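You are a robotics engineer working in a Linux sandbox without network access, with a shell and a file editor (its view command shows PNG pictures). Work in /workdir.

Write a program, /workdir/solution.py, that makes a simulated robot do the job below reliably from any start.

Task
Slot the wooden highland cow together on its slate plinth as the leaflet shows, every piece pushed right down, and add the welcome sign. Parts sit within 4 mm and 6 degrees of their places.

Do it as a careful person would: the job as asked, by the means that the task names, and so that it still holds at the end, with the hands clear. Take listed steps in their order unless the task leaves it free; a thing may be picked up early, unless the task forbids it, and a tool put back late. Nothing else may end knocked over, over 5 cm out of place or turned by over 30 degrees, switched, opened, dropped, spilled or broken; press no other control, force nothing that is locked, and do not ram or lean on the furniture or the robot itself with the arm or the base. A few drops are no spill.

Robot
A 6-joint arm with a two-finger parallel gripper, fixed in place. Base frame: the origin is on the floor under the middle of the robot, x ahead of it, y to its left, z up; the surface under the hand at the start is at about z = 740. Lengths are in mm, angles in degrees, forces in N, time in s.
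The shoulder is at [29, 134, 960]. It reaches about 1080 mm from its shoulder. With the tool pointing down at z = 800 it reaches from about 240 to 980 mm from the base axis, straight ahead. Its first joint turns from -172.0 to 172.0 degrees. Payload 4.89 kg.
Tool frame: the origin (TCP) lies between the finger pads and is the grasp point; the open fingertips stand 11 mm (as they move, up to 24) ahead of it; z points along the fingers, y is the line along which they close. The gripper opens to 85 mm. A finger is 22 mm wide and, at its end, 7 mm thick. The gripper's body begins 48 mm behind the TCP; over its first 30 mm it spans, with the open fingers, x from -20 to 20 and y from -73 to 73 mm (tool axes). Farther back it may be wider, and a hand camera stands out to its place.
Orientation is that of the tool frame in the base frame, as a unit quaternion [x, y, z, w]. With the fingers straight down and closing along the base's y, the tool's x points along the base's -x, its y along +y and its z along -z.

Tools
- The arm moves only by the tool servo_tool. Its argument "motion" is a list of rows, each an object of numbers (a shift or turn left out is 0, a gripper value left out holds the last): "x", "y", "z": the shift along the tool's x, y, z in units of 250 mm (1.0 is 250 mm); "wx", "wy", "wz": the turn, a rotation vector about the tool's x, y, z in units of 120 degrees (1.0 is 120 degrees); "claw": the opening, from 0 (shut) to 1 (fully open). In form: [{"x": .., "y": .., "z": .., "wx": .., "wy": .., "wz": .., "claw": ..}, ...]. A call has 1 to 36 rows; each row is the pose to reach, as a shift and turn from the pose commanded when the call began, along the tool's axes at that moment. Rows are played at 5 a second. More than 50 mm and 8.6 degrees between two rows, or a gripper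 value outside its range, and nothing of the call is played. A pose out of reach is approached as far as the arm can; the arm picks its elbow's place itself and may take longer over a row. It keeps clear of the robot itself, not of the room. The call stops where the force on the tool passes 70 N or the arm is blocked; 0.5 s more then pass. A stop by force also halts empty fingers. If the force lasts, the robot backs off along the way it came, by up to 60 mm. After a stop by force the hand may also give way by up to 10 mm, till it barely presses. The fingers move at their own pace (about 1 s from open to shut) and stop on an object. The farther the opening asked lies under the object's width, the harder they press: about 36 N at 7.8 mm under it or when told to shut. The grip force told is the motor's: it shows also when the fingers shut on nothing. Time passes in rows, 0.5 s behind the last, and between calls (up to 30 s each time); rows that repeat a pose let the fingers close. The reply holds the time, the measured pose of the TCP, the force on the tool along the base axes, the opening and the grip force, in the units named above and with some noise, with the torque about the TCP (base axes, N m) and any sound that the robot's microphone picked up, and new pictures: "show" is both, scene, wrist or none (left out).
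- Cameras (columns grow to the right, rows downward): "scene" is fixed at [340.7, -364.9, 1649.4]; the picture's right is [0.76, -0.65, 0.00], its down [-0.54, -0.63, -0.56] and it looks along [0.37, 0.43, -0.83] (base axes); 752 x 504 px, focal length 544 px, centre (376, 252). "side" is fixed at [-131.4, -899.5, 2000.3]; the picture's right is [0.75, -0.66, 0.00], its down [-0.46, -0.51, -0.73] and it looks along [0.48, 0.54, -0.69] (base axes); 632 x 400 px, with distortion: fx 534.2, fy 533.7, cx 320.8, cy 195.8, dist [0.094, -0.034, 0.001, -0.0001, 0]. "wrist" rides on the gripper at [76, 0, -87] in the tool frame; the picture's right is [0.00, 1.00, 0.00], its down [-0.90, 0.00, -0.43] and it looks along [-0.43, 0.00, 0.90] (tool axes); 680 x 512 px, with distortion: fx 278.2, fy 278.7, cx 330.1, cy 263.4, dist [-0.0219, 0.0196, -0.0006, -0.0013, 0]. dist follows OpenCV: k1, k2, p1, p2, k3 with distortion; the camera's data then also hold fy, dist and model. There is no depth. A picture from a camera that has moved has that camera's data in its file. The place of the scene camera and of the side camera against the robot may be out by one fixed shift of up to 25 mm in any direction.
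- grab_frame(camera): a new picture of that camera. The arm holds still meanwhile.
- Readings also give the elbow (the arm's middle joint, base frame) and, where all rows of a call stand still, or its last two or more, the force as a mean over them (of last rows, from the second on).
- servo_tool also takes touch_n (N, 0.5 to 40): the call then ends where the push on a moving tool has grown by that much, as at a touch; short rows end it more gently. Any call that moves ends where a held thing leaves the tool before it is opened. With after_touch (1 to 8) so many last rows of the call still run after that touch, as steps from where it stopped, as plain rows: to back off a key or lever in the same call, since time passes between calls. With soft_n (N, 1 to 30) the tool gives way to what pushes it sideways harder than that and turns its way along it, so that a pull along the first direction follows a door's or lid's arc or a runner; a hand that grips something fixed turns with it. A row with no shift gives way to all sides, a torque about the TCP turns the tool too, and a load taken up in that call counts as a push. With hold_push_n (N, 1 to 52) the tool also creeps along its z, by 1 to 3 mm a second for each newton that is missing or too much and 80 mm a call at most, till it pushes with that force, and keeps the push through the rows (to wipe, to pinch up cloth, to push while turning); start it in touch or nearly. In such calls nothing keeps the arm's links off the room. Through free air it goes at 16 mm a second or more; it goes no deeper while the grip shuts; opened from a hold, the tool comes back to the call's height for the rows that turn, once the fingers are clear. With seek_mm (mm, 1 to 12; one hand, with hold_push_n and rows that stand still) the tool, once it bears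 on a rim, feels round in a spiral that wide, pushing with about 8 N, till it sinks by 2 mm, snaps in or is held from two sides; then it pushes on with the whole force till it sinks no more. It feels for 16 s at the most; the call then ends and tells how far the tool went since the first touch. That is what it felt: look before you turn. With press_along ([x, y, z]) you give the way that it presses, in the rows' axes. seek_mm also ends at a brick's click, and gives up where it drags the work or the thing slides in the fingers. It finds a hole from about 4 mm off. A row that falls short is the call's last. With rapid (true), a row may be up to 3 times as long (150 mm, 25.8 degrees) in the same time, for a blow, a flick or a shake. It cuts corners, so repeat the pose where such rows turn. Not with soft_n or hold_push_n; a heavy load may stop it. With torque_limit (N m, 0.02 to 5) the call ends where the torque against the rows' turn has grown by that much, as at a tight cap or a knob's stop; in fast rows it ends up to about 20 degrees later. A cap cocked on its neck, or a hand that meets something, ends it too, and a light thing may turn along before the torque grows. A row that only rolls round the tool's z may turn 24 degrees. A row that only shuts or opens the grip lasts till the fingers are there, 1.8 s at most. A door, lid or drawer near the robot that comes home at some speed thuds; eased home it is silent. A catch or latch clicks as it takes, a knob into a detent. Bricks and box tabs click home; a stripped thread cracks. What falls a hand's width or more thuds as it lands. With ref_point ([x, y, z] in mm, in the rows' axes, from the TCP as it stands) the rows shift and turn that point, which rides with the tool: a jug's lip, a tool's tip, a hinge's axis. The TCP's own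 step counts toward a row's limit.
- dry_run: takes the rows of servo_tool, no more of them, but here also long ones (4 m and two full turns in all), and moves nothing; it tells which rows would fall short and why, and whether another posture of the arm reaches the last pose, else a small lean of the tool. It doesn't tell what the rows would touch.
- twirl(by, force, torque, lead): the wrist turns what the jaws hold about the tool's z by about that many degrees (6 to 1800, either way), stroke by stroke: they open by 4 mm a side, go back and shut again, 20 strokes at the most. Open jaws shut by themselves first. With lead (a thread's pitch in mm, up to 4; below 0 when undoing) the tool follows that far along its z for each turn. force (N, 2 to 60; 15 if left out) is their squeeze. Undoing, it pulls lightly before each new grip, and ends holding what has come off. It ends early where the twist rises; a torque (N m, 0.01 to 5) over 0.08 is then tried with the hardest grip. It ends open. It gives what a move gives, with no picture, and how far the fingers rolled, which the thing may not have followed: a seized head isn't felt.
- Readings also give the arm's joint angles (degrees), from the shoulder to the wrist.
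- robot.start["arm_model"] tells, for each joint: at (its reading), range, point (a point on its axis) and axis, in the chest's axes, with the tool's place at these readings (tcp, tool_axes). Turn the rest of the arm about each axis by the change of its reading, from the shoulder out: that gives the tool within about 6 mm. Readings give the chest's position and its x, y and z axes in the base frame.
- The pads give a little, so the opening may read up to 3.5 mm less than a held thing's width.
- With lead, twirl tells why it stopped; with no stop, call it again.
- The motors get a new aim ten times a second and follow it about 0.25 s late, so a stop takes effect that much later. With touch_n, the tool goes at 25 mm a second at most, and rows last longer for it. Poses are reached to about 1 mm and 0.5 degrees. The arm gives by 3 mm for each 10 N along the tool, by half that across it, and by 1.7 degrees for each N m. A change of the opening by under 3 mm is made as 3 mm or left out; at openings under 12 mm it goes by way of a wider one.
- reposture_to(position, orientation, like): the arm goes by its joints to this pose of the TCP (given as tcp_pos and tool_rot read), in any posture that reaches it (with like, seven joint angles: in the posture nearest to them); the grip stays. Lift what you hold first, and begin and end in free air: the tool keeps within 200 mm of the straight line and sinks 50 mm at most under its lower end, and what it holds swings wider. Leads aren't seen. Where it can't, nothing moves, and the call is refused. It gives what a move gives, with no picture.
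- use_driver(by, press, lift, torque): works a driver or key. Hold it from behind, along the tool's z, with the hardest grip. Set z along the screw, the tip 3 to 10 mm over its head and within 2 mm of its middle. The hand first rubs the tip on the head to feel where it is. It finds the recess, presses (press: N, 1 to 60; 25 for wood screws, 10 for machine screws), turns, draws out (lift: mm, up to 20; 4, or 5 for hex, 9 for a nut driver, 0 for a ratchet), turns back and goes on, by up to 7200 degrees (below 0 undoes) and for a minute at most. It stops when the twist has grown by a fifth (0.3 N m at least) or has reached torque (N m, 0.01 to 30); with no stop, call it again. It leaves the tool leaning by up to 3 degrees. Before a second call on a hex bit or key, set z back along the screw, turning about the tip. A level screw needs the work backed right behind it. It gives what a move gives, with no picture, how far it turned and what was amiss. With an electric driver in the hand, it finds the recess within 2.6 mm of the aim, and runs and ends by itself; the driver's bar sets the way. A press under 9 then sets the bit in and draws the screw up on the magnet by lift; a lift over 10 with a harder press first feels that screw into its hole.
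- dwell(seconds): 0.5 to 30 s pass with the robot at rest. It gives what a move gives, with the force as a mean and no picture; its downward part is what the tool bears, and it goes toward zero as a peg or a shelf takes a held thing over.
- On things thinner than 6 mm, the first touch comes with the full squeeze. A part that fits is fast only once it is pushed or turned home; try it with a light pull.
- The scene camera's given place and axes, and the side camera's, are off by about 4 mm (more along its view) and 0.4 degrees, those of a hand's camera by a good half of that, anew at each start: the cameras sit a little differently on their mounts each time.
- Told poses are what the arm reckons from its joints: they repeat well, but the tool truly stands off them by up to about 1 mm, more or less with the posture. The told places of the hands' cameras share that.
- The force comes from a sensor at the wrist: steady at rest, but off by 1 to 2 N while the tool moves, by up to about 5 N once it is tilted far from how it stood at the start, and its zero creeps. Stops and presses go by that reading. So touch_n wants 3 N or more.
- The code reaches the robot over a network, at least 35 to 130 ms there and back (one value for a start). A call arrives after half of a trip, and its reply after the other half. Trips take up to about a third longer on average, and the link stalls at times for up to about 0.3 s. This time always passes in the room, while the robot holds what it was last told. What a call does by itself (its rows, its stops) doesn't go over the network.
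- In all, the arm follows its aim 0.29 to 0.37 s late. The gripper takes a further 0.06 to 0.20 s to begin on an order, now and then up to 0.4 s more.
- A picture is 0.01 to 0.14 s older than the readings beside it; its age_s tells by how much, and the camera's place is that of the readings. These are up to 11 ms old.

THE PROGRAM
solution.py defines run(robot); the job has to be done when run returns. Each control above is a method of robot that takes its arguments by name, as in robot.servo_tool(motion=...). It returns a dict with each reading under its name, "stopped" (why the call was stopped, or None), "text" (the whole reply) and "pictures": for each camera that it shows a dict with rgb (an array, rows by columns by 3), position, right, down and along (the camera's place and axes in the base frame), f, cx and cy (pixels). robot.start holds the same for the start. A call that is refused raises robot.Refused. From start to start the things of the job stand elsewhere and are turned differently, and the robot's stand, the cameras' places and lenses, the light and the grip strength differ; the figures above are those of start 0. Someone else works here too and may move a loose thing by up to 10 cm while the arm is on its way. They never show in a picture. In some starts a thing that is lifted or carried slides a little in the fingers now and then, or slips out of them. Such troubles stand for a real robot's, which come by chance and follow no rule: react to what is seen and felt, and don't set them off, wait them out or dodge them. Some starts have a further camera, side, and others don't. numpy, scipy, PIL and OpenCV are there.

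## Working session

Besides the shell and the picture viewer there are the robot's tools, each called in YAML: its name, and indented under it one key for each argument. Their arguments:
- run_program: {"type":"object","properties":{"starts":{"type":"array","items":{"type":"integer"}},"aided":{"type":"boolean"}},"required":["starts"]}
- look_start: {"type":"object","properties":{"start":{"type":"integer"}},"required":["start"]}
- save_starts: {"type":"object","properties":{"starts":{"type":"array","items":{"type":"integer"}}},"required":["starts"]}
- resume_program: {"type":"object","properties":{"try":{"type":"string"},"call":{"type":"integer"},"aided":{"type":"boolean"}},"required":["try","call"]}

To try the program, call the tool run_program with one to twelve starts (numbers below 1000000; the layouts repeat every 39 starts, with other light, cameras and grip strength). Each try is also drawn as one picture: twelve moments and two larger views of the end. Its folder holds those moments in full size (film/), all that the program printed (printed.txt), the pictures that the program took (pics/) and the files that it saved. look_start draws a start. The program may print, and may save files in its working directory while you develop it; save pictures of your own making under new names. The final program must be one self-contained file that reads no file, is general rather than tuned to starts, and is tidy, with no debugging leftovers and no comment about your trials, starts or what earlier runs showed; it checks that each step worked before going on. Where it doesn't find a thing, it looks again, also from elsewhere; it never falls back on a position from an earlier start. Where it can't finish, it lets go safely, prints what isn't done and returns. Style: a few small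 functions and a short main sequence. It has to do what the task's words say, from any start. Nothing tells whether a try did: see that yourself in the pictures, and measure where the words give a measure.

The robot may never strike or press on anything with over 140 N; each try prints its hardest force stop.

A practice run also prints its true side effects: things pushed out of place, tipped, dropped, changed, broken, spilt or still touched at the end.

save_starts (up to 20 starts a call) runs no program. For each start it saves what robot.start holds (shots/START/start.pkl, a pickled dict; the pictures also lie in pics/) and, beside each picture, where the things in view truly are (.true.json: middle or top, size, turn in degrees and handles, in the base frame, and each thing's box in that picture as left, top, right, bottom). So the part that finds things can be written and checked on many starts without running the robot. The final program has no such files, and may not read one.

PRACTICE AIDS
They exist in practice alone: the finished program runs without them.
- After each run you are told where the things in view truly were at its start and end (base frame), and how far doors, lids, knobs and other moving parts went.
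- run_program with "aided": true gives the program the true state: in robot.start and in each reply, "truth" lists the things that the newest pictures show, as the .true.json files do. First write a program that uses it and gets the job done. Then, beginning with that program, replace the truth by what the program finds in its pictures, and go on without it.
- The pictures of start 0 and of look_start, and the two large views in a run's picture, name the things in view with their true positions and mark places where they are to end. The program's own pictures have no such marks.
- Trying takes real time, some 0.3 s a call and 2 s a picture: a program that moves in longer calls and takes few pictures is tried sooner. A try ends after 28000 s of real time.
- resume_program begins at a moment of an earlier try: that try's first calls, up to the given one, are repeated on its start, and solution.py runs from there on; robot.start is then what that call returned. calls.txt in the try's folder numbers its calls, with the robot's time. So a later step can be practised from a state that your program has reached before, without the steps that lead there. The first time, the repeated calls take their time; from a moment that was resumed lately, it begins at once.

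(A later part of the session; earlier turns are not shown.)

```bash
cd /workdir && cat src/d_find.py src/g_bench.py
```

```text
# ---------------------------------------------------------------- finding things

CELL = 2.0        # of the maps of the table


class Piece:
    """`slot` is the piece's place in its stand, `local` how it was last seen to stand there."""

    def __init__(self, name, stand, slot):
        self.name, self.shape, self.stand, self.colour = name, SHAPES[name], None, None
        self.enter(stand, slot)

    def enter(self, stand, slot):
        self.stand, self.slot, self.local = stand, slot, slot
        stand.pieces.append(self)
        if stand.shape is not PLINTH:
            self.home = stand, slot

    def leave(self):
        if self.stand:
            self.stand.pieces.remove(self)
            self.stand = None

    def colours(self, views, pose, others):
        """What the views show where the piece's faces would be."""
        points = apply(pose, self.shape.centre + 0.85 * (self.shape.face[::9] - self.shape.centre))
        return np.vstack([sample(view.image, view.project(points)[None])[0, view.sees(points, others)]
                          for view in views])

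    def likeness(self, views, pose, others):
        """1 where the views show the piece's colour at the pose, in whatever light, and down to 0.55 where not."""
        if self.colour is None:
            return 1.0
        (r, g, b), (red, green, blue) = self.colour, self.colours(views, pose, others).T
        hue = np.abs(green - blue - (g - b) / max(r - b, 1) * (red - blue)) < 4 + 0.11 * (red - blue)
        full = (red - blue + 3) / (red + 10) > 0.3 * (r - b) / (r + 10)
        alike = (hue | (red > 240)) & full & (red > 0.3 * r - 3) & (red < 7 * r + 40)
        return np.interp(alike.sum() / (len(alike) + 1), (0.15, 0.6), (0.55, 1))


class Stand:
    """A loose thing on the table that pieces stand in: a rack, a holder or the plinth."""

    def __init__(self, name, shape, slots=()):
        self.name, self.shape, self.slots, self.pieces = name, shape, slots, []
        self.half = np.abs(shape.points[:, :2]).max(0)
        self.pose = None

    def covers(self, pose, points, margin=0):
        return (np.abs(apply(inv(pose), points)[..., :2]) < self.half + margin).all(-1)

    def parts(self):
        return [(self.shape, np.eye(4))] + [(piece.shape, piece.local) for piece in self.pieces]

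    def things(self, but=None):
        return [(self.shape, self.pose)] + [(p.shape, self.pose @ p.local) for p in self.pieces if p is not but]


def level_grid(centre, half, height):
    xs, ys = (np.arange(c - h, c + h, CELL) for c, h in zip(centre, half))
    return np.stack(np.meshgrid(xs, ys, [height]), -1)[:, :, 0]


def edge_map(views, grid):
    """The views' edges laid on a level grid, as complex numbers with twice the edges' angle."""
    total, count = 0, 0.3
    for view in views:
        seen = view.sees(grid.reshape(-1, 3), []).reshape(grid.shape[:2])
        flat = np.sqrt(sample(view.image, view.project(grid)).clip(0) + 20)
        square = ((cv2.Sobel(flat, -1, 1, 0) + 1j * cv2.Sobel(flat, -1, 0, 1)) ** 2).sum(2)
        total, count = total + seen * square / (np.abs(square) + 12), count + seen
    return total / count


def candidates(views, shape, centre, half, yaws, count):
    """Poses at which the top face of the shape best matches the views."""
    grid = level_grid(centre, half, TABLE + shape.points[0, 2])
    edges = edge_map(views, grid)
    maps = [cv2.GaussianBlur(np.float32(part), (0, 0), 0.8) for part in (edges.real, edges.imag)]
    radius = int(norm(shape.points[:, :2], axis=1).max() / CELL) + 2
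    best, turn = np.zeros((2, *edges.shape))
    for yaw in yaws:
        cells = np.rint(apply(rz(yaw), shape.points) / CELL).astype(int) + radius
        steps = apply(rz(yaw), shape.steps)
        kernel = np.zeros((2 * radius + 1,) * 2, complex)
        kernel[cells[:, 1], cells[:, 0]] = -np.exp(2j * np.arctan2(steps[:, 1], steps[:, 0]))
        score = sum(cv2.filter2D(m, -1, np.float32(k), borderType=cv2.BORDER_CONSTANT)
                    for m, k in zip(maps, (kernel.real, kernel.imag)))
        best, turn = np.maximum(score, best), np.where(score > best, yaw, turn)
    rows, cols = np.nonzero((best == cv2.dilate(best, np.ones((7, 7)))) & (best > 0))
    order = np.argsort(-best[rows, cols])[:count]
    return [at(*grid[r, c, :2], TABLE) @ rz(turn[r, c]) for r, c in zip(rows[order], cols[order])]


def placings(views, stand, poses, others=()):
    """The stand fitted from each of the poses, as (pose, score), the best first."""
    fits = [fit(views, pose, stand.parts(), [6 * X, 6 * Y, 2.5 * RZ], others) for pose in poses]
    return sorted(fits, key=lambda found: -found[1])


def arrange(views, stands):
    """Where on the table the stands are: the best fitting places at which none overlaps another."""
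    options = []
    for stand in stands:
        poses = candidates(views, stand.shape, (850, 0), (330, 700), np.arange(-90, 90, 2.0), 10)
        options.append(placings(views, stand, [pose @ rz(turn) for pose in poses for turn in (0, 180)])[:12])
    for choice in sorted(itertools.product(*options), key=lambda choice: -sum(score for _, score in choice)):
        pairs = itertools.permutations(zip(stands, choice), 2)
        if not any(a.covers(p, apply(q, b.shape.points[::6]), -5).any() for (a, (p, _)), (b, (q, _)) in pairs):
            return choice
    return [(None, 0.0)] * len(stands)


def identify(views, racks, names):
    """Finds out which of the named pieces stands in which slot of the racks."""
    slots = [(rack, slot) for rack in racks for slot in rack.slots]
    for _ in range(2):
        scores = []
        for rack, local in slots:
            others = [(rack.shape, rack.pose)]
            others += [(p.shape, rack.pose @ p.local) for p in rack.pieces if not np.allclose(p.local, local)]
            fits = {name: fit(views, rack.pose @ local, [(SHAPES[name], np.eye(4))], [2 * X, Y], others)[1]
                    for name in set(names)}
            scores.append([fits[name] for name in names])
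        for rack in racks:
            rack.pieces = []
        for row, column in zip(*linear_sum_assignment(scores, maximize=True)):
            Piece(names[column], *slots[row])


def calibrate(views, plinth, mount):
    """Corrects the camera's place on the hand, so that the views of the bare plinth agree with each other."""
    matches = []
    for view in views:
        pose, _ = fit([view], plinth.pose, plinth.parts(), [8 * X, 8 * Y, 2 * RZ])
        pose, score = fit([view], pose, plinth.parts(), [2 * X, 2 * Y, 7 * Z, RZ])
        if score > 0.4:
            edges = Edges(view, [(plinth.shape, pose)], [], 3)
            found, weight = edges.nearest(np.zeros(len(edges.points)), 0.9)
            matches.append((edges, apply(inv(pose), edges.points), found, np.sqrt(weight)))
    if len(matches) < len(views) - 1:
        return False

    def misfit(v):
        mount[:] = twist(v[:6])
        errors = [v / (2.5, 2.5, 4, 0.25, 0.25, 0.25, 30, 30, 30)]
        for edges, points, found, weight in matches:
            pixels = edges.view.project(apply(plinth.pose @ at(*v[6:8]) @ rz(v[8]), points))
            errors.append(weight * (((pixels - edges.pixels) * edges.normal).sum(1) - found) / 1.5)
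        return np.concatenate(errors)

    best = least_squares(misfit, np.zeros(9)).x
    mount[:], plinth.pose = twist(best[:6]), plinth.pose @ at(*best[6:8]) @ rz(best[8])
    return True


# ---------------------------------------------------------------- finding a fallen piece

class EdgeSpace:
    """The cells over the table through which several views show an edge. For each, two tensors tell for
    any direction of that edge how plainly the views show it, and how well they could."""
    STEP, LOW, SIZE = 3.0, np.array((480, -660, TABLE - 3)), (220, 440, 64)

    def __init__(self, views, things):
        taken = self.cells_with_edges(views)
        self.points = self.LOW + self.STEP * np.argwhere(taken)
        self.index = np.full(taken.size, -1, np.int32)
        self.index[taken.ravel()] = np.arange(len(self.points))
        self.tensors = np.zeros((len(self.points) + 2, 2, 3, 3), np.float32)
        for view in views:
            field = view.edge_field()
            thin = 2 * (gaussian_filter(field, 1) - gaussian_filter(field, 4))
            for some in np.array_split(np.arange(len(self.points)), 10):
                self.add(view, thin, some[view.sees(self.points[some], things)])
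        # The last two stand for the cells under the table, and for those without an edge.
        self.index[::self.SIZE[2]] = -2
        self.tensors[-2:] = np.multiply.outer([(-1, 1), (-0.15, 1.5)], np.eye(3))

    def cells_with_edges(self, views):
        layer = self.LOW + self.STEP * np.moveaxis(np.indices((*self.SIZE[:2], 1)), 0, -1)[:, :, 0]
        votes = np.zeros(self.SIZE, np.uint8)
        for view in views:
            marks = np.pad(cv2.dilate(np.uint8(np.abs(view.edge_field()) > 0.25), np.ones((3, 3)))[1:-1, 1:-1], 1)
            for k in range(1, self.SIZE[2]):
                votes[..., k] += sample(marks, view.project(layer + (0, 0, self.STEP * k))) > 0
        return next(votes >= least for least in itertools.count(3) if (votes >= least).mean() < 0.08)

    def add(self, view, field, cells):
        pixels = view.project(self.points[cells])
        axes = np.stack([(view.project(self.points[cells] + way) - pixels) @ (1, 1j) for way in np.eye(3)], 1)
        axes = (axes / norm(axes, axis=1, keepdims=True))[..., None]
        pixels = tuple(np.rint(pixels[:, ::-1]).astype(int).T)
        self.tensors[cells, 0] -= (field[pixels].conj()[:, None, None] * axes * axes.swapaxes(1, 2)).real
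        self.tensors[cells, 0] -= 0.5 * np.eye(3) * (1 - view.changed[pixels])[:, None, None]
        self.tensors[cells, 1] += (axes * axes.swapaxes(1, 2).conj()).real

    def plainest(self, count):
        """The places and directions of the plainest edges."""
        values, vectors = np.linalg.eigh(self.tensors[:-2, 0])
        best = np.argsort(-values[:, 2])[:count]
        return self.points[best], vectors[best, :, 2]

    def score(self, poses, points, ways):
        """How well the edge points of a shape show at each of the poses."""
        if len(poses) > 1000:
            return np.concatenate([self.score(half, points, ways) for half in np.array_split(poses, 2)])
        turns = poses[:, :3, :3].swapaxes(1, 2)
        cells = np.rint((points @ turns + poses[:, None, :3, 3] - self.LOW) / self.STEP).astype(int)
        tensors = self.tensors[self.index[np.ravel_multi_index(cells.T, self.SIZE, mode='clip').T]]
        ways = np.float32(ways @ turns)
        shown, seen = np.einsum('nmkij,nmij->kn', tensors, ways[..., None] * ways[..., None, :]) / len(points)
        return shown / np.sqrt(seen + 0.5)


def frames(points, ways, random):
    """Poses at the points with their x along the ways, either way round, and rolled at random."""
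    ways = ways * random.choice((-1, 1), (len(ways), 1))
    sides = np.cross(ways, random.normal(size=ways.shape))
    sides /= norm(sides, axis=1, keepdims=True)
    poses = np.tile(np.eye(4), (len(ways), 1, 1))
    poses[:, :3] = np.stack([ways, sides, np.cross(ways, sides), points], 2)
    return poses


def jolted(poses, shape, sizes, random):
    """The poses, each moved at random by about its size, mostly in the shape's plane."""
    jolts = np.tile(np.eye(4), (len(poses), 1, 1))
    turns = random.normal(size=(len(poses), 3)) * sizes * (0.5, 1, 0.5) / norm(shape.high - shape.centre)
    jolts[:, :3, :3] = Rotation.from_rotvec(turns).as_matrix()
    jolts[:, :3, 3] = random.normal(size=(len(poses), 3)) * sizes * (0.8, 0.3, 0.8)
    return poses @ at(*shape.centre) @ jolts @ at(*-shape.centre)


def guesses(space, shape, hints):
    """Likely poses of the shape: it is laid at random along plain edges and round the hints, and shaken into place."""
    random = np.random.default_rng(0)
    some = random.choice(np.flatnonzero(np.abs(shape.steps[:, 1]) < 0.1), 90, replace=False)
    points, ways = shape.points[some], shape.steps[some] / norm(shape.steps[some], axis=1, keepdims=True)
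    places, directions = space.plainest(12000)
    pools = [[jolted(np.tile(hint, (12000, 1, 1)), shape, 25, random)] for hint in hints]
    own = (random.integers(len(points), size=len(places)) for _ in range(25))
    pools.append(frames(places, directions, random) @ inv(frames(points[k], ways[k], random)) for k in own)
    for pool in pools:
        poses = np.vstack([batch[np.argsort(-space.score(batch, points[:45], ways[:45]))[:150]] for batch in pool])
        scores = space.score(poses, points, ways)
        for _ in range(240):
            tried = jolted(poses, shape, random.choice((1, 2, 4, 12), (len(poses), 1)), random)
            new = space.score(tried, points, ways)
            poses, scores = np.where((new > scores)[:, None, None], tried, poses), np.maximum(new, scores)
            best = np.argsort(-scores)[:max(300, int(0.985 * len(poses)))]
            poses, scores = poses[best], scores[best]
        for _ in range(6):
            if len(poses):
                yield poses[0]
                poses = poses[np.abs((poses - poses[0])[:, :3] @ np.diag([40, 40, 40, 1])).max((1, 2)) > 8]


def fit_freely(views, shape, pose, others):
    parts = [(shape, at(*-shape.centre))]
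    pose = pose @ at(*shape.centre)
    for motions in [2 * X, 2 * Y, 2 * Z, 4 * RX, 3 * RY, 3 * RZ], [X, Y, Z, 2 * RX, RY, RZ]:
        pose, score = fit(views, pose, parts, motions, others)
    if abs(pose[2, 1]) > 0.99 and pose[2, 3] < TABLE + THICK / 2 + 4.5:       # it lies flat on the table
        tilt = np.degrees(np.cross(pose[:3, 1], Z[:3])) * np.sign(pose[2, 1])
        pose = pose_of((*pose[:2, 3], TABLE + THICK / 2), (twist([0, 0, 0, *tilt]) @ pose)[:3, :3])
    pose = pose @ at(*-shape.centre)
    shown = sum(view.sees(apply(pose, shape.face[::40]), others).mean() for view in views)
    return pose, score * min(1, shown / 1.5)


def fit_in_slot(views, shape, slot, others):
    """The shape standing anywhere along the slot, and leaning as far as that lets it."""
    fits = [fit(views, slot @ at(x), [(shape, np.eye(4))], [6 * X, 6 * RX], others) for x in (0, -10, 10, -20, 20)]
    return max(fits, key=lambda found: found[1] + 0.03 * (found is fits[0]))


# ---------------------------------------------------------------- the bench

def rack(count):
    slots = RACK_PITCH * (np.arange(count) - (count - 1) / 2)
    return Stand('rack', holder(100, RACK_PITCH * count - 2, slots), [at(0, y, FOOT) for y in slots])


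class Bench:
    """What is known of the things on the table, and the ways to look at them."""

    def __init__(self, arm):
        self.arm, self.edge, self.first_scan = arm, None, []
        self.plinth = Stand('plinth', PLINTH)
        self.racks = [rack(6), rack(7)]
        self.holders = [Stand("backbone's holder", holder(170, 44, [0])), Stand("sign's holder", holder(120, 44, [0]))]
        self.stands = [self.plinth, *self.racks, *self.holders]
        for name, stand, x in zip(LONG, self.holders, (5, 0)):
            Piece(name, stand, at(x, 0, FOOT))

    def things(self, but=None):
        return [thing for stand in self.stands if stand is not but for thing in stand.things(but)]

    def skyline(self):
        return max(pose[2, 3] + shape.points[:, 2].max() for shape, pose in self.things())

    def obstacles(self, near):
        """Points all through the things, the table and the place of the leaflet, round about a point."""
        table = level_grid(near[:2], (200, 200), TABLE)[::2, ::2].reshape(-1, 3)
        inward = apply(inv(self.edge), table)[:, 0]
        front = [table[np.abs(inward + 2) < 4] - (0, 0, depth) for depth in (6, 12, 20, 40)]
        leaflet = [(175 + 0.4 * z, y, 120 + z) for y in range(-300, 301, 20) for z in range(0, 150, 20)]
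        points = np.vstack([shape.body(pose) for shape, pose in self.things()] + [apply(self.plinth.pose, leaflet)])
        return np.vstack([points[norm(points - near, axis=1) < 380], table[inward > -6], *front])

    def scan(self, shift=0):
        """Views of the whole table, from three rows of places."""
        self.arm.unwind()
        self.arm.move(opening=85)
        views = [self.arm.look(leaned(at(x, y, HIGH) @ at(shift, shift) @ rz(yaw) @ DOWN))
                 for x, first, last, yaw in ((830, -390, 480, 90), (960, 420, -450, 0), (650, -510, 360, -90))
                 for y in np.linspace(first, last, 6)]
        self.arm.unwind()
        return views

    def find_plinth(self, views):
        plinth = self.plinth
        (plinth.pose, score), = arrange(views, [plinth])
        if score > 0.4:
            near = [self.arm.look(leaned(plinth.pose @ at(z=z) @ rz(yaw) @ DOWN))
                    for z, yaw in ((280, 90), (170, 90), (170, 0), (170, -90), (280, 0))]
            if calibrate(near, plinth, self.arm.mount):
                print(' plinth', plinth.pose[:2, 3], yaw_of(plinth.pose), 'mount', untwist(self.arm.mount))
                return
        plinth.pose = None

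    def find_edge(self, views):
        """The table's front edge, before the plinth."""
        fits = [fit(views, self.plinth.pose @ at(x), [(RIM, np.eye(4))], [15 * X, 2 * RZ])
                for x in range(-330, -120, 20)]
        self.edge = max(fits, key=lambda found: found[1])[0]
        print(' edge', untwist(inv(self.plinth.pose) @ self.edge), sorted({round(float(f[1]), 2) for f in fits})[-3:])

    def survey(self, names):
        """Finds the stands, and which of the named pieces is where in the racks."""
        self.first_scan = self.scan()
        for views in self.first_scan[:6], self.first_scan, None:
            views = views or self.first_scan + self.scan(-60)
            if self.plinth.pose is None:
                self.find_plinth(views)
            found = arrange(views, self.stands[1:])
            if self.plinth.pose is not None and min(score for _, score in found) > 0.3:
                break
        else:
            raise Stuck('the kit was not found')
        for stand, (pose, _), way in zip(self.stands[1:], found, (X, X, None, -Y)):
            stand.pose = pose if way is None or pose[:3, 0] @ way[:3] > 0 else pose @ rz(180)
        self.find_edge(views)
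        for view in self.first_scan:
            view.slopes.clear()     # from now on these views are only compared with
        views = [view for stand in self.racks for view in self.follow(stand, sides=(-130, 0, 130), height=980)]
        identify(views, self.racks, names)

    def follow(self, stand, point=(0, 0, 20), turn=0, sides=(-70, 70), height=CLEAR):
        """Looks at a point of the stand, and measures anew where it is, even if it has been moved."""
        for _ in range(4):
            known, yaw = stand.pose, yaw_of(stand.pose)
            views = self.arm.look_at(apply(known, point), yaw + turn, sides, height)
            others = self.things(but=stand)
            pose, score = placings(views, stand, [known], others)[0]
            nearby = candidates(views, stand.shape, known[:2, 3], (250, 250), yaw + np.arange(-44, 45, 2.0), 5)
            rivals = placings(views, stand, nearby, others)
            print(' follow', stand.name, untwist(inv(known) @ pose)[[0, 1, 5]], score, max([s for p, s in rivals if norm(p[:3, 3] - pose[:3, 3]) > 5] + [0.]))
            if rivals and rivals[0][1] > score + 0.05:
                pose, score = rivals[0]
            if score < 0.25:
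                sides, height = (-150, 0, 150), HIGH
                continue
            stand.pose = pose
            if norm(pose[:3, 3] - known[:3, 3]) < 20:
                return views
            print(f'The {stand.name} has been moved')
        raise Trouble(f'the {stand.name} was not found')

    def stays(self, stand, view):
        pose, score = placings([view], stand, [stand.pose], self.things(but=stand))[0]
        print(' stays', stand.name, untwist(inv(stand.pose) @ pose)[[0, 1, 5]], score)
        return score > 0.22 and norm((inv(stand.pose) @ pose)[:2, 3] / (7 if stand in self.holders else 4, 3)) < 1

    def measure(self, piece):
        """Where in its slot the piece stands, and how it leans."""
        stand, (x, z, _) = piece.stand, GRIPS[piece.name]
        views = self.follow(stand, apply(piece.local, (x, 0, z)), yaw_of(piece.slot) + 180 * (piece.name in LONG))
        pose, score = fit_in_slot(views, piece.shape, stand.pose @ piece.slot, self.things(piece))
        print(' measure', piece.name, untwist(inv(stand.pose @ piece.slot) @ pose)[[0, 3]], score)
        if score < 0.2:
            raise Trouble('not seen in its slot')
        piece.local = inv(stand.pose) @ pose
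        piece.colour = np.median(piece.colours(views, pose, self.things(piece)), axis=0)
        return pose

    def is_seated(self, piece, views):
        pose = self.plinth.pose @ piece.slot
        found, score = fit(views, pose, [(piece.shape, np.eye(4))], [3 * X, 3 * Y, 8 * Z], self.things(piece))
        print(' seat', piece.name, untwist(inv(pose) @ found)[:3], score)
        return score > 0.25 and np.abs((inv(pose) @ found)[:3, 3]).max() < 5

    def refit(self, views):
        """Measures anew the stands and the pieces in them, which a falling piece may have shifted."""
        for stand in self.stands[1:]:
            pose, score = placings(views, stand, [stand.pose], self.things(but=stand))[0]
            stand.pose = pose if score > 0.3 else stand.pose
            for piece in stand.pieces:
                pose, score = fit(views, stand.pose @ piece.local, [(piece.shape, np.eye(4))], [15 * X, 5 * RX],
                                  self.things(piece))
                piece.local = inv(stand.pose) @ pose if score > 0.3 else piece.local

    def locate(self, piece, seat):
        """Looks all over the table for a piece that went astray. Gives its pose, and its place (stand, slot)
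        if it stands where it was taken from, or in its seat."""
        places = piece.home, (self.plinth, seat)
        for again in False, True:
            views = self.scan()
            for stand, slot in places if again else ():
                views += self.arm.look_at((stand.pose @ slot)[:3, 3], 0, (-110, 110), 990)
            self.refit(views)
            things, slots = self.things(), [stand.pose @ slot for stand, slot in places]
            for view in views:
                view.ignore(things)
            found = [(*fit_in_slot(views, piece.shape, slot, things), place) for slot, place in zip(slots, places)]
            found = [(pose, score + 0.06, place) for pose, score, place in found
                     if place is piece.home or norm(pose[:3, 3] - slots[1][:3, 3]) < 4]
            for view, before in zip(views, self.first_scan):
                view.compare(before)
            space = EdgeSpace(views, things)
            found += [(*fit_freely(views, piece.shape, pose, things), None)
                      for pose in guesses(space, piece.shape, slots)]
            found = [(pose, score * piece.likeness(views, pose, things), place) for pose, score, place in found]
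            pose, score, place = max(found, key=lambda item: item[1])
            print(' locate', piece.name, *['%s %.2f %s |' % (np.int32(apply(p, piece.shape.centre)), s, c and c[0].name) for p, s, c in sorted([f for f in found if f[2] or f[0] is pose] + sorted([f for f in found if norm(f[0][:3, 3] - pose[:3, 3]) > 25], key=lambda f: -f[1])[:1], key=lambda f: -f[1])], 'up %.2f' % pose[2, 1])
            if score > 0.23:
                return pose, place
        raise Stuck('a piece is lost')

    def free_slots(self, piece):
        """Where the piece could be stood, as (stand, slot), the nearest to the robot first."""
        free = [(rack, slot @ rz(180 * (piece.name in LONG))) for rack in self.racks for slot in rack.slots
                if all(norm(other.slot[:3, 3] - slot[:3, 3]) > 10 for other in rack.pieces)]
        return sorted(free + [piece.home], key=lambda place: norm((place[0].pose @ place[1])[:2, 3]))

    def ledges(self, shape):
        """Poses in which the shape lies over the table's edge within a level hand's reach, first with its top out."""
        places = [self.edge @ at(y=y) for y in sorted(range(-440, 441, 40), key=abs)]
        places = [place for place in places if reachable(place @ at(-70) @ ry(90))]
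        for angle, place, face in itertools.product((0, 60, -60, 120, -120, 180), places, (90, -90)):
            turned = rz(face) @ rx(-face) @ ry(angle) @ at(*-shape.centre)
            inward = max(6, -35 - apply(turned, shape.face)[:, 0].min())
            yield place @ at(inward, 0, THICK / 2) @ turned
```

```bash
cd /workdir && cat src/a_geom.py src/b_kit.py src/c_vision.py src/e_arm.py
```

```text
"""Slots the wooden highland cow together on its plinth and adds the welcome sign.

Lengths are in mm, angles in degrees, poses are 4 x 4 matrices in the base frame.
Things are found by fitting the edges of their shapes to the wrist camera's pictures.
"""
import itertools

import cv2
import numpy as np
from scipy.ndimage import gaussian_filter
from scipy.optimize import least_squares, linear_sum_assignment
from scipy.spatial import cKDTree
from scipy.spatial.distance import cdist
from scipy.spatial.transform import Rotation

# ---------------------------------------------------------------- poses

inv = np.linalg.inv
norm = np.linalg.norm


def at(x=0.0, y=0.0, z=0.0):
    pose = np.eye(4)
    pose[:3, 3] = x, y, z
    return pose


def twist(v):
    """The pose of a shift v[:3] and a rotation vector v[3:]."""
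    pose = at(*v[:3])
    pose[:3, :3] = cv2.Rodrigues(np.radians(np.array(v[3:], float)))[0]
    return pose


def pose_of(position, matrix):
    pose = at(*position)
    pose[:3, :3] = matrix
    return pose


def untwist(pose):
    return np.r_[pose[:3, 3], Rotation.from_matrix(pose[:3, :3]).as_rotvec(degrees=True)]


def rx(angle):
    return twist([0, 0, 0, angle, 0, 0])


def ry(angle):
    return twist([0, 0, 0, 0, angle, 0])


def rz(angle):
    return twist([0, 0, 0, 0, 0, angle])


def apply(pose, points):
    return np.asarray(points) @ pose[:3, :3].T + pose[:3, 3]


def about(point, turn):
    return at(*point) @ turn @ inv(at(*point))


def raised(pose, height):
    return at(z=max(0, height - pose[2, 3])) @ pose


def yaw_of(pose):
    return np.degrees(np.arctan2(pose[1, 0], pose[0, 0]))


X, Y, Z, RX, RY, RZ = np.eye(6)


# ---------------------------------------------------------------- the kit

TABLE = 740.0
THICK = 6.0       # of every piece
SLOT = 6.8        # width of every slot
FOOT = 6.0        # height of the slots' floors over the table, in holders and plinth
PLINTH_TOP = 20.0


class Shape:
    """An outline in the x-z plane of `frame`, with a thickness along its y."""

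    def __init__(self, outline, thickness=THICK, frame=np.eye(4), holes=(), above=-1e3):
        self.outline = np.array(outline, float)
        self.to_flat = inv(frame)
        (x0, z0), (x1, z1) = self.outline.min(0), self.outline.max(0)
        self.low, self.high = np.array([x0, -thickness / 2, z0]), np.array([x1, thickness / 2, z1])
        solid = np.zeros((int(4 * (z1 - z0)) + 2, int(4 * (x1 - x0)) + 2), np.uint8)
        cv2.fillPoly(solid, [np.int32(4 * (self.outline - (x0, z0)))], 1)
        self.solid = cv2.erode(solid, np.ones((5, 5)), borderValue=0) > 0
        self.face = np.insert(np.argwhere(solid[2::4, 2::4].T) + (x0 + 0.5, z0 + 0.5), 1, 0, axis=1)
        self.centre = self.face.mean(0)
        ends = []
        for loop in [self.outline, *map(np.array, holes)]:
            for before, a, b in zip(np.roll(loop, 1, 0), loop, np.roll(loop, -1, 0)):
                near, far = (a[0], self.low[1], a[1]), (a[0], self.high[1], a[1])
                ends += [(near, (b[0], near[1], b[1])), (far, (b[0], far[1], b[1]))]
                if (a - before) @ (b - a) < 0.8 * norm(a - before) * norm(b - a):
                    ends.append((near, far))
        points, steps = [], []
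        for a, b in apply(frame, ends):
            count = max(1, round(norm(b - a) / 2.5))
            if min(a[2], b[2]) > above:
                points += [a + (b - a) * (k + 0.5) / count for k in range(count)]
                steps += [(b - a) / count] * count
        self.points, self.steps = np.array(points), np.array(steps)

    def body(self, pose):
        """Points all through the shape, a few mm apart."""
        layers = np.linspace(self.low[1], self.high[1], int(self.high[1] / 2) + 2)
        return apply(pose @ inv(self.to_flat), self.face[::11, None] + layers[:, None] * Y[:3]).reshape(-1, 3)

    def hides(self, pose, eye, points):
        """Which of the points this shape hides from the eye."""
        local = self.to_flat @ inv(pose)
        eye = apply(local, eye)
        rays = apply(local, points) - eye + 1e-9
        a, b = (self.low + 0.4 - eye) / rays, (self.high - 0.4 - eye) / rays
        enter, leave = np.minimum(a, b).max(1).clip(0), np.maximum(a, b).min(1).clip(max=1)
        hidden = enter < leave
        depth = np.linspace(enter[hidden], leave[hidden], 14)
        cells = np.int32(4 * (eye + depth[..., None] * rays[hidden] - self.low))
        hidden[hidden] = self.solid[cells[..., 2], cells[..., 0]].any(0)
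        return hidden


def mirrored(half):
    return half + [(-x, z) for x, z in half[::-1] if x]


def slotted(side, depth):
    """A symmetric piece: `side` runs up from its foot, the slot opens downward."""
    return Shape(mirrored([(SLOT / 2, depth), (SLOT / 2, 2), (SLOT / 2 + 2, 0)] + side))


def dome(width, height, shaggy=True):
    w = width / 2
    curve = np.array([(0, 1), (.31, .988), (.584, .938), (.776, .854), (.892, .741), (.969, .595), (1, .38)])
    curve = curve[::-1] * (w, height)
    side = []
    for x in np.arange(11, w - 8, 9) if shaggy else ():
        side += [(x - 2.5, 0), (x, 7), (x + 2.5, 0)]
    side += [(w - 5, 0), (w, 7)]
    for z in np.arange(16, 0.6 * height, 11) if shaggy else ():
        lower, upper = np.interp([z - 4.5, z], curve[:, 1], curve[:, 0])
        side += [(lower, z - 4.5), (upper - 4.5, z + 2), (upper, z)]
    return side + [(x, z) for x, z in curve if z > side[-1][1] + 2]


def notch(x, rim, floor, way):
    """A slot at x with a chamfered mouth, for an outline that runs along `way` (+1 or -1)."""
    w, inward = way * SLOT / 2, np.sign(floor - rim) * 2
    return [(x - w - 2 * way, rim), (x - w, rim + inward), (x - w, floor),
            (x + w, floor), (x + w, rim + inward), (x + w + 2 * way, rim)]


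def backbone():
    outline = [(-95, 7.6), (-88.6, 0)] + notch(-48, 0, 17, 1) + notch(48, 0, 17, 1)
    outline += [(72.5, 0), (84.6, 18), (156, 20.5), (156, 47)] + notch(146, 47, 32, -1) + [(136, 47), (133, 75)]
    for x, floor in (125, 61), (104, 50), (83, 55):
        outline += notch(x, 75, floor, -1)
    outline += [(74.2, 75), (69.7, 65)]
    for x in 60, 36, 12, -12, -36, -60, -84:
        outline += notch(x, 65, 42, -1)
    return Shape(outline + [(-95, 59.7)])


def holder(length, width, slots):
    """A block with slots along its x."""
    outline = [(-width / 2, 18), (-width / 2, 0), (width / 2, 0), (width / 2, 18)]
    for y in sorted(slots, reverse=True):
        outline += [(y + SLOT / 2, 18), (y + SLOT / 2, FOOT), (y - SLOT / 2, FOOT), (y - SLOT / 2, 18)]
    return Shape(outline, length, rz(90), above=17)


def box(x, y, width, length):
    return [(x + i * width / 2, y + j * length / 2) for i, j in ((-1, -1), (1, -1), (1, 1), (-1, 1))]


# A piece's origin is the middle of its foot (the backbone's: between its legs), z is up.
SHAPES = {
    'legs': Shape(mirrored([(8, 44), (14, 34), (14, 0), (33, 0), (35, 2), (35, 16), (29, 89), (5.4, 89),
                            (3.4, 87), (3.4, 71)])),
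    'backbone': backbone(),
    'large rib': slotted(dome(94, 97), 53),
    'medium rib': slotted(dome(84, 86), 49),
    'small rib': slotted(dome(72, 74), 44),
    'horns': slotted([(16, 0), (20.5, 5), (20.5, 37), (23, 40), (41, 40), (59.5, 49.5), (66, 70), (53, 58.5),
                      (38, 52.5), (0, 56.5)], 22),
    'face': slotted([(17, 0), (26, 25), (26, 41), (41, 40), (46, 47.5), (27, 57), (16.5, 68)], 30),
    'muzzle': slotted(dome(42, 43, shaggy=False), 22),
    'fringe': slotted(dome(54, 47), 15),
    'sign': Shape(mirrored([(49, 0), (50, 1), (50, 34), (46, 38)])),
    'tail': slotted(dome(48, 64), 36),
}
LEG_SLOTS, SIGN_SLOT = (38, -58), -56
# The plinth's origin is on the table under its middle; y points to the head, the sign is toward -x.
PLINTH = Shape(box(0, 0, 140, 260), PLINTH_TOP, at(z=PLINTH_TOP / 2) @ rx(-90), above=PLINTH_TOP - 1,
               holes=[box(0, y, 70.8, SLOT) for y in LEG_SLOTS] + [box(SIGN_SLOT, 0, SLOT, 101.8)])
RIM = Shape(box(0, 0, 13, 600), 2, at(6.5, 0, -1) @ rx(-90), above=-1)      # the strip along the table's front edge
RACK_PITCH = 34


# ---------------------------------------------------------------- vision

FINE = 100        # a picture's slopes are kept as whole numbers, this much magnified
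TIP = 24.2        # how far the nearly shut fingertips stand ahead of the TCP


def gripper_shape(opening):
    w = opening / 2
    side = [(w + 10, TIP + 3), (w + 17, TIP - 5), (w + 19, TIP - 38), (w + 37, TIP - 46), (76, TIP - 95), (76, -110)]
    return Shape(mirrored(side), 34, rz(90))


class View:
    """A picture of the wrist camera; `mount` corrects the camera's told place."""

    def __init__(self, picture, tool, opening, mount):
        axes = np.array([picture[k] for k in ('right', 'down', 'along')]).T
        self.told = pose_of(picture['position'], Rotation.from_matrix(axes).as_matrix())
        self.mount, self.tool, self.gripper = mount, tool, gripper_shape(opening)
        self.focal = np.array([picture['f'], picture.get('fy', picture['f'])])
        self.centre = np.array([picture['cx'], picture['cy']])
        self.dist = picture.get('dist', np.zeros(5))
        image = cv2.GaussianBlur(np.float32(picture['rgb']), (0, 0), 0.8)
        scale = 8 * np.sqrt(cv2.blur(image, (7, 7)).mean(2, keepdims=True) / 100 + 0.2)
        self.slopes = [np.int16(FINE * cv2.Sobel(image, -1, *way) / scale) for way in ((1, 0), (0, 1))]
        self.image, self.changed = np.uint8(image + 0.5), np.ones(image.shape[:2], np.uint8)

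    @property
    def camera(self):
        return self.told @ self.mount

    def project(self, points):
        local = apply(inv(self.camera), points)
        x, y = np.moveaxis(local[..., :2] / local[..., 2:].clip(1), -1, 0).clip(-3, 3)
        k1, k2, p1, p2, k3 = self.dist
        r = x * x + y * y
        radial = 1 + r * (k1 + r * (k2 + r * k3))
        return np.stack([x * radial + 2 * p1 * x * y + p2 * (r + 2 * x * x),
                         y * radial + 2 * p2 * x * y + p1 * (r + 2 * y * y)], -1) * self.focal + self.centre

    def sees(self, points, things):
        """Which points are in the picture and not behind the gripper or one of the things."""
        pixels = self.project(points)
        seen = ((pixels > 4) & (pixels < np.array(self.image.shape[1::-1]) - 5)).all(-1)
        for shape, pose in [(self.gripper, self.tool), *things]:
            seen[seen] = ~shape.hides(pose, self.camera[:3, 3], points[seen])
        return seen

    def edge_field(self):
        """The picture's edges, as complex numbers with twice the angle of their normals."""
        square = (((self.slopes[0] + np.complex64(1j) * self.slopes[1]) / FINE) ** 2).sum(2)
        return square / (np.abs(square) + 60)

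    def compare(self, before):
        """Marks what has changed since an earlier view from the same place, and wipes out all other edges."""
        points = apply(self.camera, 370 * np.array([(x, y, 1) for x in (-0.7, 0.7) for y in (-0.6, 0.4)]))
        warp = cv2.findHomography(before.project(points), self.project(points))[0]
        new, old = np.float32(self.image), np.float32(before.image)
        warped = cv2.warpPerspective(old, warp, new.shape[1::-1], borderMode=cv2.BORDER_REPLICATE)
        gain = np.median((new + 1) / (warped + 1), axis=(0, 1))
        change = np.minimum(*(np.abs(np.sqrt(new + 10) - np.sqrt(gain * image + 10)).max(2) for image in (old, warped)))
        self.changed = cv2.dilate(cv2.erode(np.uint8(change > 0.5), np.ones((3, 3))), np.ones((7, 7)))
        for slope in self.slopes:
            slope *= self.changed[..., None]

    def ignore(self, things):
        """Wipes out the edges that belong to these things."""
        edges = Edges(self, things, [], 1)
        known = np.zeros(self.image.shape[:2], complex)
        known[tuple(np.rint(edges.pixels[:, ::-1]).astype(int).T)] = (edges.normal @ (1, 1j)) ** 2
        known = gaussian_filter(known, 1.5, radius=2)
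        product = self.edge_field() * known.conj()
        for slope in self.slopes:
            slope[product.real > 0.6 * np.abs(product)] = 0


def sample(image, pixels):
    return np.float32(cv2.remap(image, np.float32(pixels), None, cv2.INTER_LINEAR, borderMode=cv2.BORDER_REPLICATE))


class Edges:
    """The visible edge points of some things in a view, and the picture's edges that lie near each."""

    def __init__(self, view, things, others, reach):
        points = np.vstack([apply(pose, shape.points) for shape, pose in things])
        steps = np.vstack([shape.steps @ pose[:3, :3].T for shape, pose in things])
        seen = view.sees(points, [*things, *others])
        self.view, self.points = view, points[seen]
        self.pixels = view.project(self.points)
        along = view.project(self.points + steps[seen]) - self.pixels
        length = norm(along, axis=1) + 1e-6
        self.weight = length.clip(max=4) / 4
        self.normal = along[:, ::-1] * (1, -1) / length[:, None]
        self.found, self.strength = np.zeros((2, len(length), 6))
        if len(length):
            self.search(np.arange(-reach - 1, reach + 1.1, 0.5))

    def search(self, offsets):
        nx, ny = self.normal.T[..., None, None]
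        line = self.pixels[:, None] + offsets[:, None] * self.normal[:, None]
        gx, gy = (sample(slope, line) / FINE for slope in self.view.slopes)
        across, along = norm(gx * nx + gy * ny, axis=2), norm(gy * nx - gx * ny, axis=2)
        a, b, c = across[:, :-4], across[:, 2:-2], across[:, 4:]
        peak = (b > across[:, 1:-3]) & (b >= across[:, 3:-1])
        place = offsets[2:-2] + ((c - a) / (2 * (2 * b - a - c).clip(1e-3))).clip(-0.5, 0.5)
        clear = (b - 1.5 * along[:, 2:-2] - 1).clip(0) * peak
        strength = clear / (clear + 4)
        best = np.argsort(-strength, axis=1)[:, :6]
        self.found, self.strength = (np.take_along_axis(v, best, 1) for v in (place, strength))

    def shift(self, motion):
        """How far, in pixels across the edges, a motion takes the points."""
        return ((self.view.project(apply(motion, self.points)) - self.pixels) * self.normal).sum(1)

    def nearest(self, shift, spread):
        """For edges shifted so far: the best picture edge of each, and how well it fits."""
        fit = self.strength * np.exp(-0.5 * ((self.found - shift[:, None]) / spread) ** 2)
        rows, best = np.arange(len(fit)), fit.argmax(1)
        return self.found[rows, best], fit[rows, best] * self.weight


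def best_on_grid(edges, slopes, spans, reach):
    """Tries all combinations of the free motions within their spans, a pixel or so apart."""
    offsets = np.arange(-reach, reach + 0.1, 0.5)
    table = np.vstack([np.stack([e.nearest(np.full(len(e.points), t), 1.2)[1] for t in offsets], 1) for e in edges])
    keep = np.linspace(0, len(table) - 1, min(len(table), 700)).astype(int)
    table, slopes = np.pad(table[keep], ((0, 0), (1, 1))), np.vstack(slopes)[keep]
    counts = np.ceil(spans * np.sqrt((slopes ** 2).mean(0)) / 1.2).astype(int).clip(1, 12)
    grid = np.array(list(itertools.product(*(np.linspace(-s, s, 2 * n + 1) for s, n in zip(spans, counts)))))
    score = sum(row[np.rint(2 * (grid @ slope + reach) + 1).astype(int).clip(0, len(row) - 1)]
                for row, slope in zip(table, slopes))
    return grid[(score * (1 - 0.03 * ((grid / spans) ** 2).sum(1))).argmax()]


def fit(views, pose, parts, motions, others=()):
    """Moves a body of parts (shape, pose in the body) by the motions (twists, each as long as the
    search is to go) till its edges lie on those of the views. Gives the pose and a score from 0 to 1."""
    motions = np.array(motions, float)
    spans = norm(motions, axis=1)
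    units = motions / spans[:, None]
    moved = np.zeros(len(spans))
    for coarse in True, False:
        placed = pose @ twist(moved @ units)
        things = [(shape, placed @ local) for shape, local in parts]
        edges = [Edges(view, things, others, 3) for view in views]
        if sum(e.weight.sum() for e in edges) < 5:
            return pose, 0.0
        nudges = [pose @ twist(moved @ units + 0.1 * unit) @ inv(placed) for unit in units]
        slopes = [np.stack([10 * e.shift(nudge) for nudge in nudges], 1) for e in edges]
        step = np.zeros(len(spans))
        if coarse:
            reach = int(min(30, np.percentile(np.abs(np.vstack(slopes)) @ spans, 90) + 2))
            for e in edges:
                if len(e.points):
                    e.search(np.arange(-reach - 1, reach + 1.1, 0.5))
            step = best_on_grid(edges, slopes, spans, reach)
        for spread in (1.2, 1.0) if coarse else (1.0, 0.8, 0.7, 0.7, 0.7):
            matrix = np.diag(2 / spans ** 2)
            pull = -matrix @ (moved + step)
            for e, slope in zip(edges, slopes):
                found, weight = e.nearest(slope @ step, spread)
                matrix = matrix + slope.T * weight @ slope
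                pull = pull + slope.T * weight @ (found - slope @ step)
            step = step + np.linalg.solve(matrix, pull)
        moved = moved + step
    support = sum(e.nearest(slope @ step, 0.9)[1].sum() for e, slope in zip(edges, slopes))
    return pose @ twist(moved @ units), support / (5 + sum(e.weight.sum() for e in edges))


# ---------------------------------------------------------------- the arm

DOWN = ry(180)    # the fingers point down and the camera is toward -x
SHOULDER = 60, 0, 960
CLEAR = 955.0     # with the TCP at this height, the empty hand passes over everything of the kit
HIGH = 1035.0     # and at this one, over the leaflet too
OPEN_AIR = at(670, 60, 1080)
# The level hand on either side of the turn at which the wrist goes over, with the arm's joint angles there.
BEFORE_TURN = OPEN_AIR @ rz(100) @ ry(90) @ rz(180), [-27, 41, 0, 63, 15, 37, 0]
AFTER_TURN = OPEN_AIR @ ry(90) @ rz(180), [-12, 2, 0, 120, 31, -78, 0]


class Trouble(Exception):
    """A step didn't work, and may be tried again."""


class Stuck(Exception):
    """The job can't go on."""


def is_level(pose):
    return pose[2, 2] > -0.4


def wrist_at(pose):
    """The middles of the wrist's joints, from the hand inward. A level hand hangs under the wrist."""
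    outer = apply(pose, (0, 0, -242))
    x, y, _ = outer - SHOULDER
    across = rz(np.degrees(np.arctan2(y, x) - np.arcsin(min(1, 134 / np.hypot(x, y)))))[:3, 1]
    link = np.cross(pose[:3, 2], across)
    link *= 100 / norm(link) * (-np.sign(link[2]) if is_level(pose) else 1)
    return np.array([outer, outer - link, outer - link - 134 * across])


def reachable(pose):
    """Whether the arm is long enough for the pose, and its wrist keeps off its stops and the robot's body."""
    outer, middle, inner = wrist_at(pose)
    axis, across = pose[:3, 2], (middle - inner) / 134
    if is_level(pose):
        free = abs(axis[2]) < 0.15 and np.cross(axis, across)[2] > 0.4 and norm(outer[:2] - (100, -40)) > 245
    else:
        free = abs(axis @ across) < 0.83 and pose[:3, 0] @ (outer - middle) < 96
    return free and norm(inner - SHOULDER) < 804


def leaned(pose, pivot=None):
    """The pose, leaned toward the robot about the pivot (or the fingertips) till the arm reaches it."""
    x, y, z = apply(pose, (0, 0, TIP)) if pivot is None else pivot
    frame = at(x, y, z) @ rz(np.degrees(np.arctan2(y, x)))
    poses = [frame @ ry(-angle) @ inv(frame) @ pose for angle in range(50)]
    return next(filter(reachable, poses), pose)


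def plain(pose):
    """High over the pose's place, pointing down, and with the wrist midway between its stops."""
    x, y, z = pose[:3, 3]
    return leaned(at(x, y, max(z, HIGH)) @ rz(np.degrees(np.arctan2(y, x)) - 10) @ DOWN)


def tip_at(opening):
    """How far the fingertips stand ahead of the TCP."""
    return TIP - 13.2 * ((opening - 10) / 75) ** 2


def clashes(tool, opening, points):
    """Whether the hand or the wrist meets any of the points."""
    local = apply(inv(tool), points)
    if cdist(wrist_at(tool), points[local[:, 2] < -100]).min(initial=100) < 62:
        return True
    x, y, z = local[(np.abs(local[:, :2]) < 105).all(1)].T
    back, aside = tip_at(opening) - z, np.abs(y) - opening / 2
    inside = np.abs(x) < np.interp(back, (40, 41, 100, 101), (12, 21, 21, 50))
    inside &= aside < np.interp(back, (0, 7, 40, 46), (8, 16, 16, 37))
    camera = (x > 0) & (x < 105) & (np.abs(y) < 40) & (z < -60)
    return (inside & (back > 1.5) & ((aside > -1) | (back > 40)) | camera).any()


class Arm:
    """Keeps track of the commanded pose, `aim`, from which the rows of a call are counted."""

    def __init__(self, robot):
        self.robot, self.reply, self.mount = robot, robot.start, np.eye(4)
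        self.aim, self.shut = self.pose, False

    @property
    def pose(self):
        return pose_of(self.reply['tcp_pos'], Rotation.from_quat(self.reply['tool_rot']).as_matrix())

    @property
    def holds(self):
        return self.shut and self.reply['opening'] > 3

    def move(self, goal=None, opening=None, step=45, turn=8, rest=0, **options):
        """Goes straight to the goal, by rows of `step` mm and `turn` degrees. Tells whether nothing stopped it."""
        way = np.zeros(6) if goal is None else untwist(inv(self.aim) @ goal)
        count = int(np.clip(np.ceil(max(norm(way[:3]) / step, norm(way[3:]) / turn)), 1, 36 - rest))
        grip = {} if opening is None else {'claw': float(opening) / 85}
        rows = [dict(zip(('x', 'y', 'z', 'wx', 'wy', 'wz'), (way * share / np.repeat((250, 120), 3)).tolist()), **grip)
                for share in np.minimum(np.arange(1, count + rest + 1) / count, 1)]
        self.reply = self.robot.servo_tool(motion=rows, **options)
        self.shut = self.shut if opening is None else opening == 0
        stopped = self.reply['stopped']
        if 'measured one' in (stopped or '') or 'out of reach' in self.reply['text']:
            self.aim = self.pose
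            return False
        if stopped:
            got = untwist(inv(self.aim) @ self.pose)[:3]
            way = way * np.clip(got @ way[:3] / (way[:3] @ way[:3] + 1e-9), 0, 1)
        self.aim = self.aim @ twist(way)
        return not stopped

    def settle(self, goal, **options):
        """Goes to a goal in free air, and brings the aim in line with the measured pose there."""
        if self.move(goal, rest=1, **options):
            self.aim = self.aim @ twist(untwist(inv(self.aim) @ self.pose) * np.repeat((0.7, 0.3), 3))

    def look(self, goal, **options):
        self.settle(goal, show='wrist', **options)
        return View(self.reply['pictures']['wrist'], self.pose, self.reply['opening'], self.mount)

    def rise(self, height=CLEAR):
        if self.aim[2, 3] < height - 2:
            self.move(leaned(raised(self.aim, height)))

    def turn_over(self, start, end, like):
        """Turns the wrist over, in open air."""
        self.move(pose_of(OPEN_AIR[:3, 3], self.aim[:3, :3]))
        self.move(start)
        turn = Rotation.from_matrix(end[:3, :3]).as_quat()
        self.reply = self.robot.reposture_to(position=end[:3, 3].tolist(), orientation=turn.tolist(), like=like)
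        self.aim = self.pose if self.reply['stopped'] else end

    def unwind(self):
        """Goes up, and lets the fingers point down."""
        self.rise(HIGH)
        if self.reply['joint angles'][5] < 0:
            self.turn_over(AFTER_TURN[0], *BEFORE_TURN)
        self.move(plain(self.aim))

    def swing(self, goal):
        """Goes high over a goal that may be turned in any way."""
        self.unwind()
        if is_level(goal):
            self.turn_over(BEFORE_TURN[0], *AFTER_TURN)
            self.move(pose_of(OPEN_AIR[:3, 3], goal[:3, :3]))
        else:
            self.move(plain(goal))
        self.move(leaned(raised(goal, HIGH)))

    def look_at(self, point, yaw, sides, height=CLEAR):
        """Views of the point from above, with the hand so far to each side."""
        self.rise(height - 10)
        above = at(*point[:2], height) @ rz(yaw) @ DOWN
        return [self.look(leaned(above @ at(-25, side), point)) for side in sides]

    def lower(self, goal, push=4):
        """Goes down to the goal by touch, with a light push where it sticks. Gives the way that is left."""
        while not self.move(goal, step=3, touch_n=8) and self.pose[2, 3] > goal[2, 3] + 1.5:
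            stuck = self.pose[2, 3]
            self.move(at(z=-push) @ self.aim, step=2, rest=2)
            if self.pose[2, 3] > stuck - push / 2:
                break
        return self.pose[2, 3] - goal[2, 3]
```

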